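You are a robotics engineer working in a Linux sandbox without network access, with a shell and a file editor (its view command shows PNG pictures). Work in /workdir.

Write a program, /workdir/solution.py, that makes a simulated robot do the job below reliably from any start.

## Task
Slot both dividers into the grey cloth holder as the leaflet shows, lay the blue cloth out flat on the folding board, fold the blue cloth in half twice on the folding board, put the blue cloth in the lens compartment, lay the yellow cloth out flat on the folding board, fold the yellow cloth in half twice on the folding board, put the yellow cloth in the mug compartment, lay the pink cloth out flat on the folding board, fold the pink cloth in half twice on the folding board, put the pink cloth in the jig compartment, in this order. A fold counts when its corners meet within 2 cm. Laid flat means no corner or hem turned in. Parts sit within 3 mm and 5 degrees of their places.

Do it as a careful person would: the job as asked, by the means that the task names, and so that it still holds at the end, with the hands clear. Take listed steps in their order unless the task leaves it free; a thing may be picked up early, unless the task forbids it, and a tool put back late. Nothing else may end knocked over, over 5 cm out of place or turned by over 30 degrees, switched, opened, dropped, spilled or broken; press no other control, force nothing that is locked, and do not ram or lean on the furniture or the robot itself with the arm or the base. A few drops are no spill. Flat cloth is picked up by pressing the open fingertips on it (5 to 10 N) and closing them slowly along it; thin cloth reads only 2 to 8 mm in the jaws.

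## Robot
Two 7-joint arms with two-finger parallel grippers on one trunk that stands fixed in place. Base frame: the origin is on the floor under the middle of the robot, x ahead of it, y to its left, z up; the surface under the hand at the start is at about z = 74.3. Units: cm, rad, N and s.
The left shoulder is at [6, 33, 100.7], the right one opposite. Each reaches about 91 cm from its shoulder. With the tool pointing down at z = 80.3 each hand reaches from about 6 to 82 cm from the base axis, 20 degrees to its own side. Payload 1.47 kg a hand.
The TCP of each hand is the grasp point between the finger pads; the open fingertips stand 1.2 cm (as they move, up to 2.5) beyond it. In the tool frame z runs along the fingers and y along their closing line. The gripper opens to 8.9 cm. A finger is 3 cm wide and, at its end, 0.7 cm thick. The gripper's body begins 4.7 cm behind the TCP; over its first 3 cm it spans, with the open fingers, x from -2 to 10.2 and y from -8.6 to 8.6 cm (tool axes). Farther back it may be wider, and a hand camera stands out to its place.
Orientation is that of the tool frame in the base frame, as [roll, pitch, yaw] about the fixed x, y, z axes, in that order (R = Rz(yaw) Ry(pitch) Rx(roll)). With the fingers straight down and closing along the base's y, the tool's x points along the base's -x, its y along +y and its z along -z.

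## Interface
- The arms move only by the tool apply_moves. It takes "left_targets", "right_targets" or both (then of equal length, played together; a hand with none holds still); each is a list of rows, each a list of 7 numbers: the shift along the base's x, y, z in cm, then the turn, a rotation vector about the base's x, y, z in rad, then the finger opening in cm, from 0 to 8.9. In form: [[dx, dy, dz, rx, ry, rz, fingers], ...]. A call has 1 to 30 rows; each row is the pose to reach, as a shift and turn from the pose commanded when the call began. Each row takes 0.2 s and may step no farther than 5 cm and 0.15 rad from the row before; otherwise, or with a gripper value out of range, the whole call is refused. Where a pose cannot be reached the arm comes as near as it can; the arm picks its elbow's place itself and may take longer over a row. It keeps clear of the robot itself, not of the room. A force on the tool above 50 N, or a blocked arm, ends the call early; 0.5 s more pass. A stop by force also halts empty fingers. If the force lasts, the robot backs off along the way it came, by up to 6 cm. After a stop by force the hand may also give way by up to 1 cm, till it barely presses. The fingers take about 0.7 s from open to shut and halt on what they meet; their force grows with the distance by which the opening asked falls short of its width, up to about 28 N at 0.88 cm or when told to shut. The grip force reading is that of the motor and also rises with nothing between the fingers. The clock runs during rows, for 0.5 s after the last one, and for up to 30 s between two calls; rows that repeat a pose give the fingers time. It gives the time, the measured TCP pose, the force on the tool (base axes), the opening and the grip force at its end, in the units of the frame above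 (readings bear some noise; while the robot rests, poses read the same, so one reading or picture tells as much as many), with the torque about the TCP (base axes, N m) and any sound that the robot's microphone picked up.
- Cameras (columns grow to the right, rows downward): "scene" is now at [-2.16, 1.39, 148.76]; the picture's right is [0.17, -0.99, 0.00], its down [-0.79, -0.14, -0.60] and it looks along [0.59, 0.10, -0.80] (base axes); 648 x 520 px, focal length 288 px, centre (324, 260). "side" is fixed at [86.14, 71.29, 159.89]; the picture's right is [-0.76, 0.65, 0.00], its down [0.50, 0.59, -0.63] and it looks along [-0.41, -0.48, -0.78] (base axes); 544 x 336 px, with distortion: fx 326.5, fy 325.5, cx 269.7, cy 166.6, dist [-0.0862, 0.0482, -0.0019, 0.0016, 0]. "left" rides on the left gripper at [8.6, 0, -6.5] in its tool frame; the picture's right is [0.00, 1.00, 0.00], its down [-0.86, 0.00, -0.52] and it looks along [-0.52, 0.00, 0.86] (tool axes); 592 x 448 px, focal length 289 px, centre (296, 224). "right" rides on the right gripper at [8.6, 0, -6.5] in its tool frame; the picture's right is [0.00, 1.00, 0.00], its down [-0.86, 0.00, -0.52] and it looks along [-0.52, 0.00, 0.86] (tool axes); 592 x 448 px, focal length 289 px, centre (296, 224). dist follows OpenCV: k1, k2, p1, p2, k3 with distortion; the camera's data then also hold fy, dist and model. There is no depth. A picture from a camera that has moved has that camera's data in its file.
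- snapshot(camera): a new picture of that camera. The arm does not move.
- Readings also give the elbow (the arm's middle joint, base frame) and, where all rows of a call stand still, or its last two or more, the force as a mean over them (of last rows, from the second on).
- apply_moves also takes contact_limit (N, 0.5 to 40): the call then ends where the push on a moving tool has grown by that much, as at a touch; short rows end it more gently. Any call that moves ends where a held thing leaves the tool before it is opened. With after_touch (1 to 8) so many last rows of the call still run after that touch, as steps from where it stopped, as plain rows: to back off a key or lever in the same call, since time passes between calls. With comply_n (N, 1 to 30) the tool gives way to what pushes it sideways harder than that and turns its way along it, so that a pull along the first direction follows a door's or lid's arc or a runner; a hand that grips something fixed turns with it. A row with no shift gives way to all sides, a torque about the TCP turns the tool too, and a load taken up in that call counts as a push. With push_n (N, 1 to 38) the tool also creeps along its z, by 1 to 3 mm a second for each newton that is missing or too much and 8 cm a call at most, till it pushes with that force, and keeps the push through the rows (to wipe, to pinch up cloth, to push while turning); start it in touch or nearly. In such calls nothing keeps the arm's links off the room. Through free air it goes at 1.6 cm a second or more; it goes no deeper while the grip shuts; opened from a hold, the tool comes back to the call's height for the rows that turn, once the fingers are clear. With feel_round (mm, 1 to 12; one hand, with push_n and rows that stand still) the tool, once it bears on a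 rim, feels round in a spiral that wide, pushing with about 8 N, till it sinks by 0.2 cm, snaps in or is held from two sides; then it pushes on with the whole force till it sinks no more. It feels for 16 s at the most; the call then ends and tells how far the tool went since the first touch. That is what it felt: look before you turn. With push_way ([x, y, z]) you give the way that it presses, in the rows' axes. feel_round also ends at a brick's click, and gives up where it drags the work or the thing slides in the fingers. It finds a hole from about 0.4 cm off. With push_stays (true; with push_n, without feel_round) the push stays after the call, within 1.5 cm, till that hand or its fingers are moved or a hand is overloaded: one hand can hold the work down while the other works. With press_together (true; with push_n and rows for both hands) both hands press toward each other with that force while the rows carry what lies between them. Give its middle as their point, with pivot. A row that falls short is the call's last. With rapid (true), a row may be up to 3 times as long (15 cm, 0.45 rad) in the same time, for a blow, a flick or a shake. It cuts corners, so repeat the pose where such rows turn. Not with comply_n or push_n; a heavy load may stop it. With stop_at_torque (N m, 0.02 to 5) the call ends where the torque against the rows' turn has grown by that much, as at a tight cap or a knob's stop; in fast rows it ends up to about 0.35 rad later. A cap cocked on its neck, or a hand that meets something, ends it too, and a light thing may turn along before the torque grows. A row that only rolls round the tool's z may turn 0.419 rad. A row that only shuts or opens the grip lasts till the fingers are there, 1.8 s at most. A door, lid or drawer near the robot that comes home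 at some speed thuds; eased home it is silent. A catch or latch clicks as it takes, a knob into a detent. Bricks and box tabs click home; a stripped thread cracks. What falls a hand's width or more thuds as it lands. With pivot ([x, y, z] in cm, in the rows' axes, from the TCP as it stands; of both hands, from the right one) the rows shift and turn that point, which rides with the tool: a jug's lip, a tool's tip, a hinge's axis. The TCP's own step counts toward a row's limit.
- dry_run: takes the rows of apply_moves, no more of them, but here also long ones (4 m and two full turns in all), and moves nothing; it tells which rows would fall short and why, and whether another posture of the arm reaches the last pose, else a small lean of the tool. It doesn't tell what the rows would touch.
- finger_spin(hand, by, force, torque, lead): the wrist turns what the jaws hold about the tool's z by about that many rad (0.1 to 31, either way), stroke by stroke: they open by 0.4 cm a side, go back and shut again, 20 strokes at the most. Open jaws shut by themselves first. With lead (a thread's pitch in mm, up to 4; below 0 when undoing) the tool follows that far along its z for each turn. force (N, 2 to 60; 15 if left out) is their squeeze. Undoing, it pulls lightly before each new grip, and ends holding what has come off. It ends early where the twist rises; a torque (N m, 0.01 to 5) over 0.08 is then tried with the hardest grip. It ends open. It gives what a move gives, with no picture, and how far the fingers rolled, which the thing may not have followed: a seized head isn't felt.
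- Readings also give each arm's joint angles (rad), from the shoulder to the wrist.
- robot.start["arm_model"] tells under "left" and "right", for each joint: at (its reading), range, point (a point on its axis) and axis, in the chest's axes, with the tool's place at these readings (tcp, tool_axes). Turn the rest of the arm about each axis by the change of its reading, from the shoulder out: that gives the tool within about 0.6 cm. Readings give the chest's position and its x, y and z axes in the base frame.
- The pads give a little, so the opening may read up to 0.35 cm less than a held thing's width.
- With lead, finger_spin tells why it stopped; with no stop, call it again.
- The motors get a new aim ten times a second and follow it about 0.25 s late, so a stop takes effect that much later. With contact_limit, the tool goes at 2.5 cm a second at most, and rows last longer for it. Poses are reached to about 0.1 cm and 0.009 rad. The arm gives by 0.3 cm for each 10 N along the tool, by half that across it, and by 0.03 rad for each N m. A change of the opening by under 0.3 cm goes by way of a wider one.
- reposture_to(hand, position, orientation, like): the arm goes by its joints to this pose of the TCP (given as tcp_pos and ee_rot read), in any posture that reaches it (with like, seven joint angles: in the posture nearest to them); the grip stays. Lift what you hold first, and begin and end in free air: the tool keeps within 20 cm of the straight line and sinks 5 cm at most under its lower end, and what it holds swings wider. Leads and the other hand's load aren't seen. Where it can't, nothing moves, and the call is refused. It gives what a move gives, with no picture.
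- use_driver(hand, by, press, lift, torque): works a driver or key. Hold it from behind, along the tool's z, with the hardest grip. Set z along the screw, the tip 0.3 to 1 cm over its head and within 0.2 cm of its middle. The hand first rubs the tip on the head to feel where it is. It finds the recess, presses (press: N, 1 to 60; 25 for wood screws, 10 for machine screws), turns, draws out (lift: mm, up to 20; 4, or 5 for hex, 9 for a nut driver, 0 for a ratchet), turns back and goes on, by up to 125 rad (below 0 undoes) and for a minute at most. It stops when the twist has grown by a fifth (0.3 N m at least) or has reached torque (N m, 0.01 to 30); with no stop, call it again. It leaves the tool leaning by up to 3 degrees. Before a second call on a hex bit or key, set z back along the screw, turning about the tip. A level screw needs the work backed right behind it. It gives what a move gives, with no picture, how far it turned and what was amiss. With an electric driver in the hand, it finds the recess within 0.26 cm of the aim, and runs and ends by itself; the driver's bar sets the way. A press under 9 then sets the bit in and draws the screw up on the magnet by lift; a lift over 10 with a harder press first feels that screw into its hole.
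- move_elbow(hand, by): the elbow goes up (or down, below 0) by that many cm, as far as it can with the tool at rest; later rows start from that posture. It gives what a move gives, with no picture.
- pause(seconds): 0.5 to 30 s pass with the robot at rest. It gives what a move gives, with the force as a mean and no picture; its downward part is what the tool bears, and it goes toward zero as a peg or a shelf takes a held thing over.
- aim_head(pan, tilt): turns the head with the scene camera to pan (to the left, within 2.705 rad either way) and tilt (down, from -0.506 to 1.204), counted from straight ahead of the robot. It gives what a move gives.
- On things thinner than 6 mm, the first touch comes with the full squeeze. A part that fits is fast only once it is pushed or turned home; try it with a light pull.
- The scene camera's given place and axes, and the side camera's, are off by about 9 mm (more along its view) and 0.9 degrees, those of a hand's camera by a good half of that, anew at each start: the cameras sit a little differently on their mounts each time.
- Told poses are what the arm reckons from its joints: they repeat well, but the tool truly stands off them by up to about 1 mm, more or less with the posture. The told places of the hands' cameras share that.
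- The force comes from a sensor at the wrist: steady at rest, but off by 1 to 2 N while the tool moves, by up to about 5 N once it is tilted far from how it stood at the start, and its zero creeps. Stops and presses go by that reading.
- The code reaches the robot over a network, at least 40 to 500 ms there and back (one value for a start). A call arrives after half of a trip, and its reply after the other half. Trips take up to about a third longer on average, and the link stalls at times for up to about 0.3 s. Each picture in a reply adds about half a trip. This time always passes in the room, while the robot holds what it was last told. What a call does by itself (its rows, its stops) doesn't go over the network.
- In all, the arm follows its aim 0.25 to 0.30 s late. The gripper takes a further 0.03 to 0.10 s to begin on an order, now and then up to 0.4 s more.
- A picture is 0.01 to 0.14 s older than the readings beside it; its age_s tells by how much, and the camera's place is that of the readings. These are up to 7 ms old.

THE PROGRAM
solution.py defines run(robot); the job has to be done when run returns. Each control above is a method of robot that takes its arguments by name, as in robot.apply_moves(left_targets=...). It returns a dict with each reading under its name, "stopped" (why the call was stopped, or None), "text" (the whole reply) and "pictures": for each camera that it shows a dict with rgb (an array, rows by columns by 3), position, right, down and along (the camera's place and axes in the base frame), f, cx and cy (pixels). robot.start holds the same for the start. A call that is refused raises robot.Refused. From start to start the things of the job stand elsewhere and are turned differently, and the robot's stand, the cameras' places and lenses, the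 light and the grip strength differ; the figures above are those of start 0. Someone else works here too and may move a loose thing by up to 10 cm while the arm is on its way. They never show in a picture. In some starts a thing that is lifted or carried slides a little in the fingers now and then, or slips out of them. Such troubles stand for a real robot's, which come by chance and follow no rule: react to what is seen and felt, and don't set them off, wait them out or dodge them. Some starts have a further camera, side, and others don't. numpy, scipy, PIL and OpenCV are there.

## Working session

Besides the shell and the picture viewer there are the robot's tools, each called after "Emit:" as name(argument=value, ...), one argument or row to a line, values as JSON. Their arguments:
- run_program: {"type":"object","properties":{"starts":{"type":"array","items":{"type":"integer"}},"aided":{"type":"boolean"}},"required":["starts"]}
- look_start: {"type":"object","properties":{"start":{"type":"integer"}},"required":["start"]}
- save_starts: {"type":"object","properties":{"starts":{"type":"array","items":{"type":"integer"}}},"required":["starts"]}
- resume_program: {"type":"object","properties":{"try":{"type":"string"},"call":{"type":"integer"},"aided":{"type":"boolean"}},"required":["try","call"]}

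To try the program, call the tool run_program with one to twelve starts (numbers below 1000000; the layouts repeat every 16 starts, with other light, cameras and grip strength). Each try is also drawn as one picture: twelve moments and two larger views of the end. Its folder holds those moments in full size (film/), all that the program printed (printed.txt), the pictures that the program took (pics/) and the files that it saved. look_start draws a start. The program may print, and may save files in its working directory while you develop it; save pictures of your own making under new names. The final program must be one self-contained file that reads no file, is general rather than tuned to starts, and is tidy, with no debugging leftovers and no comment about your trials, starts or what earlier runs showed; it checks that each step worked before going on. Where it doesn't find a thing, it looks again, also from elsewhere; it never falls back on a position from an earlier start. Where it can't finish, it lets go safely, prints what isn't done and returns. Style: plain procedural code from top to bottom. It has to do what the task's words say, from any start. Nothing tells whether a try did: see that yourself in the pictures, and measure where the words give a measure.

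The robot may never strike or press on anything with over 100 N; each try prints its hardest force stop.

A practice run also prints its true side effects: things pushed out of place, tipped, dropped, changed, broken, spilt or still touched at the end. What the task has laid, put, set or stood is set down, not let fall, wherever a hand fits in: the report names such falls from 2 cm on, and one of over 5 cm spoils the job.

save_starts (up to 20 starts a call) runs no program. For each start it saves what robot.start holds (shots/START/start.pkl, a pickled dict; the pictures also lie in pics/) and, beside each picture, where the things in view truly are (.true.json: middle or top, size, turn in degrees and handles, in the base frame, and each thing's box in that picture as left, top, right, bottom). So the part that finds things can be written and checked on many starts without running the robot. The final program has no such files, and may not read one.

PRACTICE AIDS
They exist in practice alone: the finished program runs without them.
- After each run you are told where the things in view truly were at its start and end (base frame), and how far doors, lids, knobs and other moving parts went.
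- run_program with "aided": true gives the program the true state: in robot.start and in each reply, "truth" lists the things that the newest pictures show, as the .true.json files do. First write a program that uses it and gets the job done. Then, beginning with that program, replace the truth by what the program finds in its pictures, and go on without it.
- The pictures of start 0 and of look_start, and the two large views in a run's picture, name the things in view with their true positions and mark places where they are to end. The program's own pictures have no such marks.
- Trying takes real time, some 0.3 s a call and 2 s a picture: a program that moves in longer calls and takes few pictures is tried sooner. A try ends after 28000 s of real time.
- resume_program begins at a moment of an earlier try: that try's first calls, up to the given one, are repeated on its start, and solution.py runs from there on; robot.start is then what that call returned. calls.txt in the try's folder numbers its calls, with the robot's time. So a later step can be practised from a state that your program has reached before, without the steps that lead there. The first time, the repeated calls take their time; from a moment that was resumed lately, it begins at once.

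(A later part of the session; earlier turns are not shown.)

View /workdir/view/a.png

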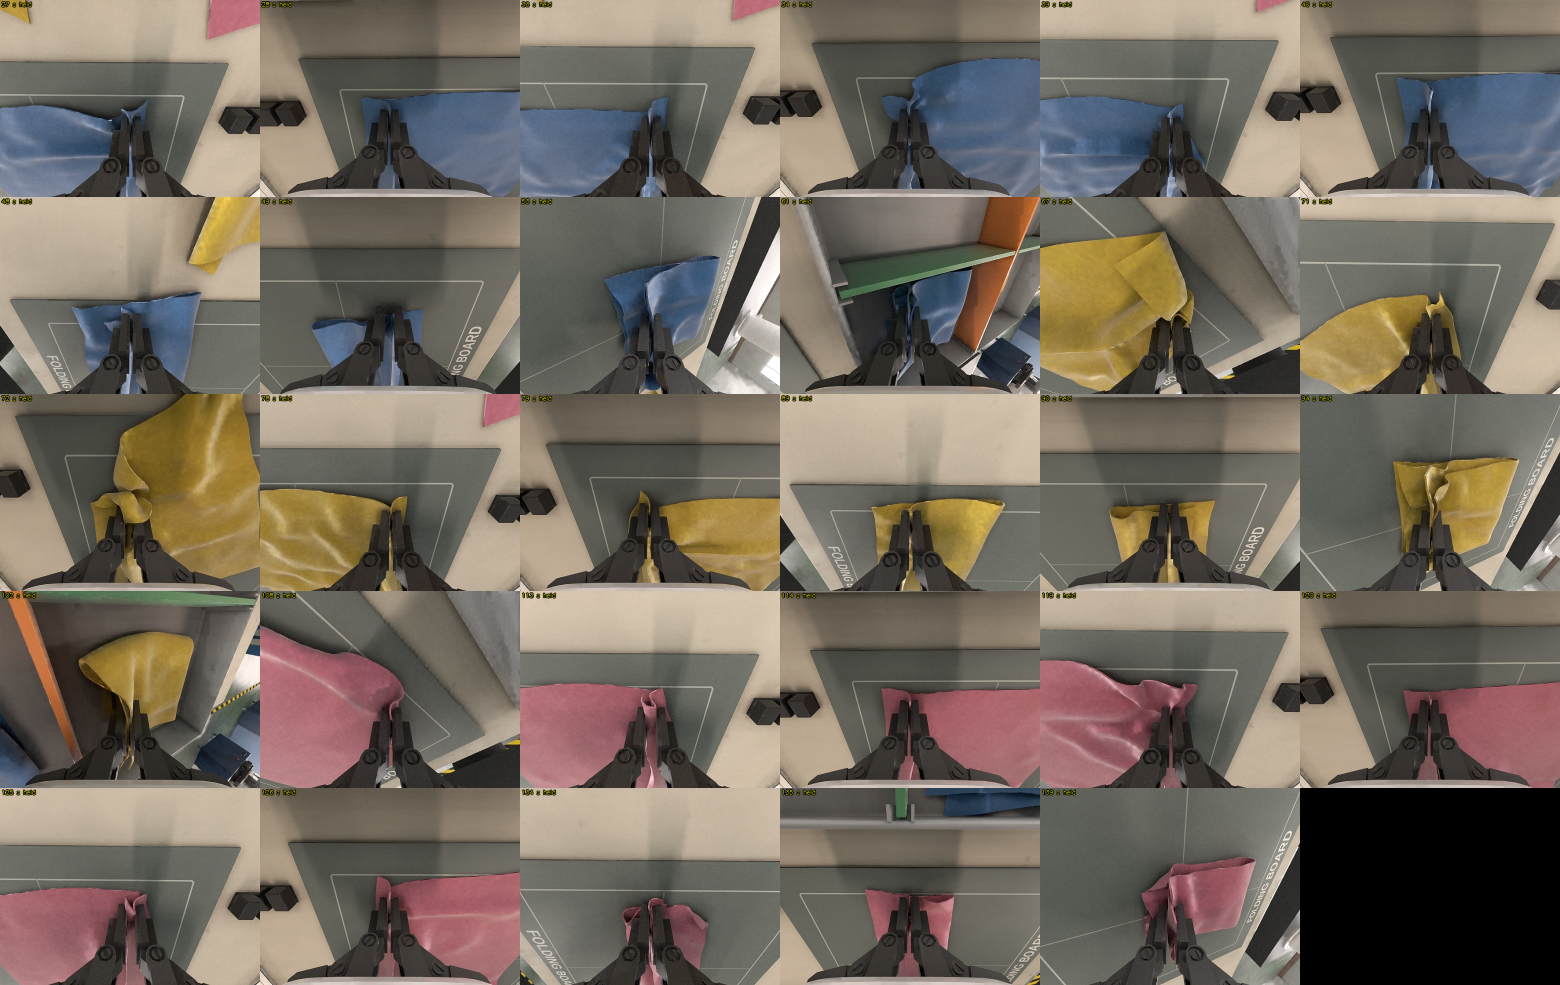

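```bash
cd /workdir && ls && wc -l src/*.py
```

```text
__pycache__
all.py
at.sh
colstat.py
ed.py
exp
f1.py
f2.py
first.py
flat.py
flat2.py
last.sh
lg.py
marks.py
mk.py
mk.sh
mont.py
off.py
pics
pics.py
res.py
runs
s36.py
seq.py
shape.py
shots
solution.py
src
src_017
src_018
src_025
src_035
src_036
stages.py
start0
t1.py
t2.py
t3.py
t4.py
t_cal.py
t_cal2.py
view
zoom.py
  108 src/00_head.py
  125 src/10_motion.py
   89 src/20_camera.py
  216 src/30_survey.py
  203 src/40_dividers.py
  118 src/45_outline.py
  361 src/50_cloth.py
  191 src/60_fold.py
 1411 total
```

```bash
cd /workdir && cat src/00_head.py src/10_motion.py src/20_camera.py
```

```text
"""Slot two dividers into the cloth holder, then lay out, fold and stow three cloths.

A hand pose is the vector (x, y, z, yaw, lean x, lean y, opening): the place of the shut
fingertips, the direction in which the hand camera stands out, the angle by which the
fingers point away from straight down, and the finger opening. Units are cm, rad and N.
"""
import contextlib
import itertools

import cv2
import numpy as np
from scipy.ndimage import gaussian_filter1d, maximum_filter1d
from scipy.optimize import least_squares
from scipy.spatial.transform import Rotation

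# The robot.
HANDS = ("left", "right")
SIDE = {"left": 1, "right": -1}
OTHER = {"left": "right", "right": "left"}
TIP = 2.45              # shut fingertips beyond the TCP
WIDE = 8.9              # full finger opening
FINGER = 3.0            # width of a finger
FINGER_LINK = 5.5       # the fingers swing on links this long, and so draw back as they open
HAND_LENGTH = 27.15     # fingertips to wrist, along the tool
WRIST_OFFSET = 7.6      # tool axis to wrist
ARM_LENGTH = 64.9       # shoulder to wrist, stretched
HANDS_APART = 13.0      # least distance between the hands, back to back
PLATFORM = 16.1         # front edge of the plate that the arms stand on
CAMERA_AT = np.array([8.6, 0.0, -6.5 - TIP])    # from the fingertips, in tool axes

# The things.
WORK_LEVEL = 74.3       # rough height of the work surface, till it has been touched
BOARD = 32.0
BOARD_THICK = 0.3
CLOTH = 26.0
GRID = 13.23            # spacing of the white lines on the folding board
HOLDER = 34.2
HOLDER_FLOOR = 0.1      # above the top of the board
DIVIDER_LENGTH = 33.8
DIVIDER_THICK = 0.4
DIVIDER_HEIGHT = 4.5
OVERHANG = 2.0          # of a cloth over the table's edge, to be gripped flat there
SCOOP_ROLL = 0.62
DIP = 0.11              # tilt at which a divider's first end goes into its slot
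SLOTS = {"green": np.pi / 2, "orange": 0.0}     # in the leaflet's order, as yaw in the holder
SEARCH_PLACES = [(0, 0, 0), (0, 32, 0), (20, 32, 0), (0, 55, 0), (0, -37, 0), (20, 0, 0)]       # round the board
LABELS = {"blue": (-8.6, 8.6, 0), "yellow": (-8.6, -8.6, 0), "pink": (8.6, 8.6, 0)}
HUES = {"blue": (214, 22), "yellow": (46, 15), "pink": (350, 22), "green": (137, 28), "orange": (21, 10)}
TINTS = {"blue": (-1, 0, 1), "yellow": (0.4, 0.6, -1.2), "pink": (1, -1.5, 0.5)}      # weights of red, green, blue


class Unfinished(Exception):
    """A step of the job could not be completed."""


# ---------------------------------------------------------------- geometry

def unit(v):
    return np.asarray(v, float) / max(np.linalg.norm(v), 1e-9)


def heading(angle):
    return np.array([np.cos(angle), np.sin(angle)])


def bearing(v):
    return np.arctan2(v[1], v[0])


def wrapped(angle, near=0.0, period=2 * np.pi):
    return near + (angle - near + period / 2) % period - period / 2


def from_frame(frame, points):
    """Base coordinates of points given in a level frame (x, y, z, yaw)."""
    return Rotation.from_euler("z", frame[3]).apply(np.array(points, float)) + frame[:3]


def into_frame(frame, points):
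    return Rotation.from_euler("z", -frame[3]).apply(np.array(points, float) - frame[:3])


def pose(xy, z, yaw, lean=(0.0, 0.0), opening=0.0):
    return np.array([xy[0], xy[1], z, yaw, lean[0], lean[1], opening], float)


def changed(q, xy=None, z=None, yaw=None, lean=None, opening=None, by=None):
    q = np.array(q, float)
    for where, value in ((slice(0, 2), xy), (2, z), (3, yaw), (slice(4, 6), lean), (6, opening)):
        if value is not None:
            q[where] = value
    if by is not None:
        q[:len(by)] += by
    return q


def tool_axes(q):
    turn = Rotation.from_rotvec([q[5], -q[4], 0]) * Rotation.from_euler("z", q[3])
    return turn.as_matrix() * [1, -1, -1]


def pose_of(tip, axes, near_yaw, opening):
    down = axes[:, 2]
    lean = unit(down[:2]) * np.arctan2(np.hypot(*down[:2]), -down[2])
    out = Rotation.from_rotvec([-lean[1], lean[0], 0]).apply(axes[:, 0].copy())
    return pose(tip, tip[2], wrapped(bearing(out), near_yaw), lean, opening)


# ---------------------------------------------------------------- moving

def connect(robot):
    """The record of all that is known of the robot and the things."""
    start = robot.start
    job = {"robot": robot, "pose": {}, "aim": {}, "shoulder": {}, "mount": {}}
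    job["opening"] = {h: min(start[h + "_opening"], WIDE) for h in HANDS}
    for hand in HANDS:
        joint = np.array(start["arm_model"][hand]["point"][0])
        job["shoulder"][hand] = start["chest position"] + joint @ np.array(start["chest axes"])
    take_readings(job, start)
    return job


def take_readings(job, reply):
    job["reply"] = reply
    for hand in HANDS:
        axes = Rotation.from_euler("xyz", reply[hand + "_ee_rot"]).as_matrix()
        tip = reply[hand + "_tcp_pos"] + TIP * axes[:, 2]
        near = azimuth(job, hand, tip) + SIDE[hand] * reply[hand + "_joint angles"][6]
        job["pose"][hand] = pose_of(tip, axes, near, job["opening"][hand])
    return reply


def azimuth(job, hand, point):
    """Direction from the shoulder to a point: the yaw at which the wrist is in mid range."""
    return bearing(np.asarray(point)[:2] - job["shoulder"][hand][:2])


def stretch(job, hand, q):
    """Distance from the shoulder to the wrist at a pose."""
    down = tool_axes(q)[:, 2]
    span = q[:3] - HAND_LENGTH * down - job["shoulder"][hand]
    along = span @ down
    return np.hypot(along, np.linalg.norm(span - along * down) - WRIST_OFFSET)


def within_reach(job, hand, q):
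    """The pose, leaning no more than the arm needs to get there."""
    q = np.array(q, float)
    for _ in range(25):
        if stretch(job, hand, q) < ARM_LENGTH - 2.5:
            break
        q[4:6] += 0.03 * heading(azimuth(job, hand, q))
    return q


def fell_short(reply):
    return bool(reply["stopped"]) or "out of reach" in reply["text"]


def send(job, rows, **options):
    for hand in rows:
        job["opening"][hand] = rows[hand][-1][6]
        job["aim"].pop(hand, None)
    targets = {h + "_targets": np.array(rows[h], float).tolist() for h in rows}
    return take_readings(job, job["robot"].apply_moves(**targets, **options))


def row_between(start, end):
    first, last = tool_axes(start), tool_axes(end)
    shift = end[:3] - start[:3] - TIP * (last - first)[:, 2]
    return [*shift, *Rotation.from_matrix(last @ first.T).as_rotvec(), np.clip(end[6], 0, WIDE)]


def commanded(job, hand):
    """The pose that the hand was last told to take, as far as that is known."""
    return job["aim"].get(hand, job["pose"][hand])


def move(job, ways, step=4.3, turn=0.13, hold=0, **options):
    """Take each hand through its poses, in time with the other. True if it got to the end."""
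    ways = {h: np.vstack([commanded(job, h), way]) for h, way in ways.items()}
    legs = np.diff(np.array(list(ways.values())), axis=1)
    counts = np.maximum(np.linalg.norm(legs[..., :3], axis=2) / step,
                        np.linalg.norm(legs[..., 3:6], axis=2) / turn).max(axis=0)
    times = [i + k / n for i, n in enumerate(counts.astype(int) + 1) for k in range(1, n + 1)]
    times += times[-1:] * hold
    for part in np.array_split(times, (len(times) + 29) // 30):
        poses = {h: np.transpose([np.interp(part, range(len(way)), c) for c in way.T]) for h, way in ways.items()}
        rows = {h: [row_between(commanded(job, h), q) for q in poses[h]] for h in ways}
        if fell_short(send(job, rows, **options)):
            return False
        for hand in ways:
            lag = job["pose"][hand] - poses[hand][-1]
            if np.abs(lag[:3]).max() < 0.25 and np.abs(lag[3:6]).max() < 0.025:
                job["aim"][hand] = poses[hand][-1] + 0.4 * lag
    return True


def set_fingers(job, hands, opening, rows=1, **options):
    """Open or shut the fingers evenly over some rows, with the arms at rest."""
    steps = {h: np.linspace(job["opening"][h], opening, rows + 1)[1:] for h in hands}
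    return send(job, {h: [[0] * 6 + [w] for w in steps[h]] for h in hands}, **options)


def force_on(job, hand):
    return np.array(job["reply"][hand + "_wrist_force"])


def touch_down(job, hand, lowest, force=3.0, step=0.25):
    """Lower the hand till it meets something. The fingertips' height then, or None."""
    if move(job, {hand: changed(commanded(job, hand), z=lowest)}, step=step, contact_limit=force):
        return None
    return job["pose"][hand][2]


def rise(job, hands, z, **options):
    move(job, {h: changed(commanded(job, h), z=max(z, job["pose"][h][2])) for h in hands}, **options)


def untwist(job, hand):
    """Bring an arm that has wound itself up back to its plain posture, with the hand where it is."""
    joints = job["reply"][hand + "_joint angles"]
    if abs(joints[2]) > 1.2 or abs(joints[4]) > 1.2:
        q = job["pose"][hand]
        ahead = azimuth(job, hand, q)
        like = [ahead, 0, 0, joints[3], 0, abs(joints[5]), SIDE[hand] * (q[3] - ahead)]
        with contextlib.suppress(job["robot"].Refused):
            take_readings(job, job["robot"].reposture_to(
                hand=hand, position=job["reply"][hand + "_tcp_pos"], orientation=job["reply"][hand + "_ee_rot"],
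                like=[float(angle) for angle in like]))
            job["aim"].pop(hand, None)


# ---------------------------------------------------------------- seeing

def photo(job, camera):
    return dict(job["robot"].snapshot(camera=camera)["pictures"][camera], camera=camera)


def mounted(picture, mounts):
    """The picture with its camera's place and axes corrected for how it sits on its mount."""
    mount = mounts.get(picture["camera"], np.zeros(6))
    axes = np.column_stack([picture["right"], picture["down"], picture["along"]])
    return dict(picture, eye=picture["position"] + axes @ mount[:3],
                axes=axes @ Rotation.from_rotvec(mount[3:6]).as_matrix())


def look(job, camera):
    return mounted(photo(job, camera), job["mount"])


def project(view, points):
    local = (np.asarray(points, float) - view["eye"]) @ view["axes"]
    return local[..., :2] / np.maximum(local[..., 2:], 1e-3) * view["f"] + [view["cx"], view["cy"]] - 0.5


def rays(view, pixels):
    flat = (np.asarray(pixels, float) + 0.5 - [view["cx"], view["cy"]]) / view["f"]
    return np.concatenate([flat, np.ones_like(flat[..., :1])], axis=-1) @ view["axes"].T


def on_level(view, pixels, z):
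    way = rays(view, pixels)
    return view["eye"] + way * (z - view["eye"][2]) / way[..., 2:]


def in_picture(view, pixels, margin=2):
    size = np.array(view["rgb"].shape[1::-1])
    return np.all((pixels >= margin) & (pixels <= size - 1 - margin), axis=-1)


def level_grid(low, high, z, per_cm):
    """Points of a level rectangle, with x along the columns and y along the rows."""
    xs, ys = np.meshgrid(*(np.arange(a, b, 1 / per_cm) for a, b in zip(low, high)))
    return np.dstack([xs, ys, np.full_like(xs, z)])


def resample(view, image, points):
    """What an image of this view shows at a grid of points, and which of them it shows."""
    pixels = np.clip(project(view, points), -9, 9999).astype(np.float32)
    return cv2.remap(image, pixels[..., 0], pixels[..., 1], cv2.INTER_LINEAR), in_picture(view, pixels)


def viewing_pose(job, hand, target, height, yaw, slant):
    """A pose whose camera looks down on the target past the open fingers, as steeply as it can."""
    target = np.asarray(target, float)[:3]
    outward = heading(azimuth(job, hand, target))
    for more in np.arange(0, 0.8, 0.04):
        q = pose((0, 0), 0, yaw, 0.33 * heading(yaw) + slant + more * outward, WIDE)
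        axes = tool_axes(q)
        q[:3] = target - axes @ (height * np.array([-np.sin(0.33), 0, np.cos(0.33)]) + CAMERA_AT)
        if stretch(job, hand, q) < ARM_LENGTH - 3:
            break
    return q


def look_at(job, hand, target, height=34.0, yaw=None, slant=(0.0, 0.0)):
    ahead = azimuth(job, hand, target)
    yaw = ahead if yaw is None else wrapped(yaw, ahead)
    move(job, {hand: viewing_pose(job, hand, target, height, yaw, slant)}, hold=2)
    return look(job, hand)


def colourfulness(view, colour):
    """Per pixel, the saturation if the hue is that of the named colour, and else zero."""
    hue, spread = HUES[colour]
    hsv = cv2.cvtColor(cv2.GaussianBlur(view["rgb"].astype(np.float32), (0, 0), 0.7), cv2.COLOR_RGB2HSV)
    near = np.abs(wrapped(hsv[..., 0], hue, 360) - hue) < spread
    return hsv[..., 1] * near * (hsv[..., 2] > 20)


def patches(mask, least):
    """Outlines of a mask's patches of at least so many pixels, the largest first."""
    found = cv2.findContours(mask.astype(np.uint8), cv2.RETR_EXTERNAL, cv2.CHAIN_APPROX_NONE)[0]
    return sorted((c[:, 0] for c in found if cv2.contourArea(c) >= least), key=cv2.contourArea, reverse=True)


def middle_of(outline):
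    moments = cv2.moments(np.asarray(outline, np.float32))
    return np.array([moments["m10"], moments["m01"]]) / moments["m00"]
```

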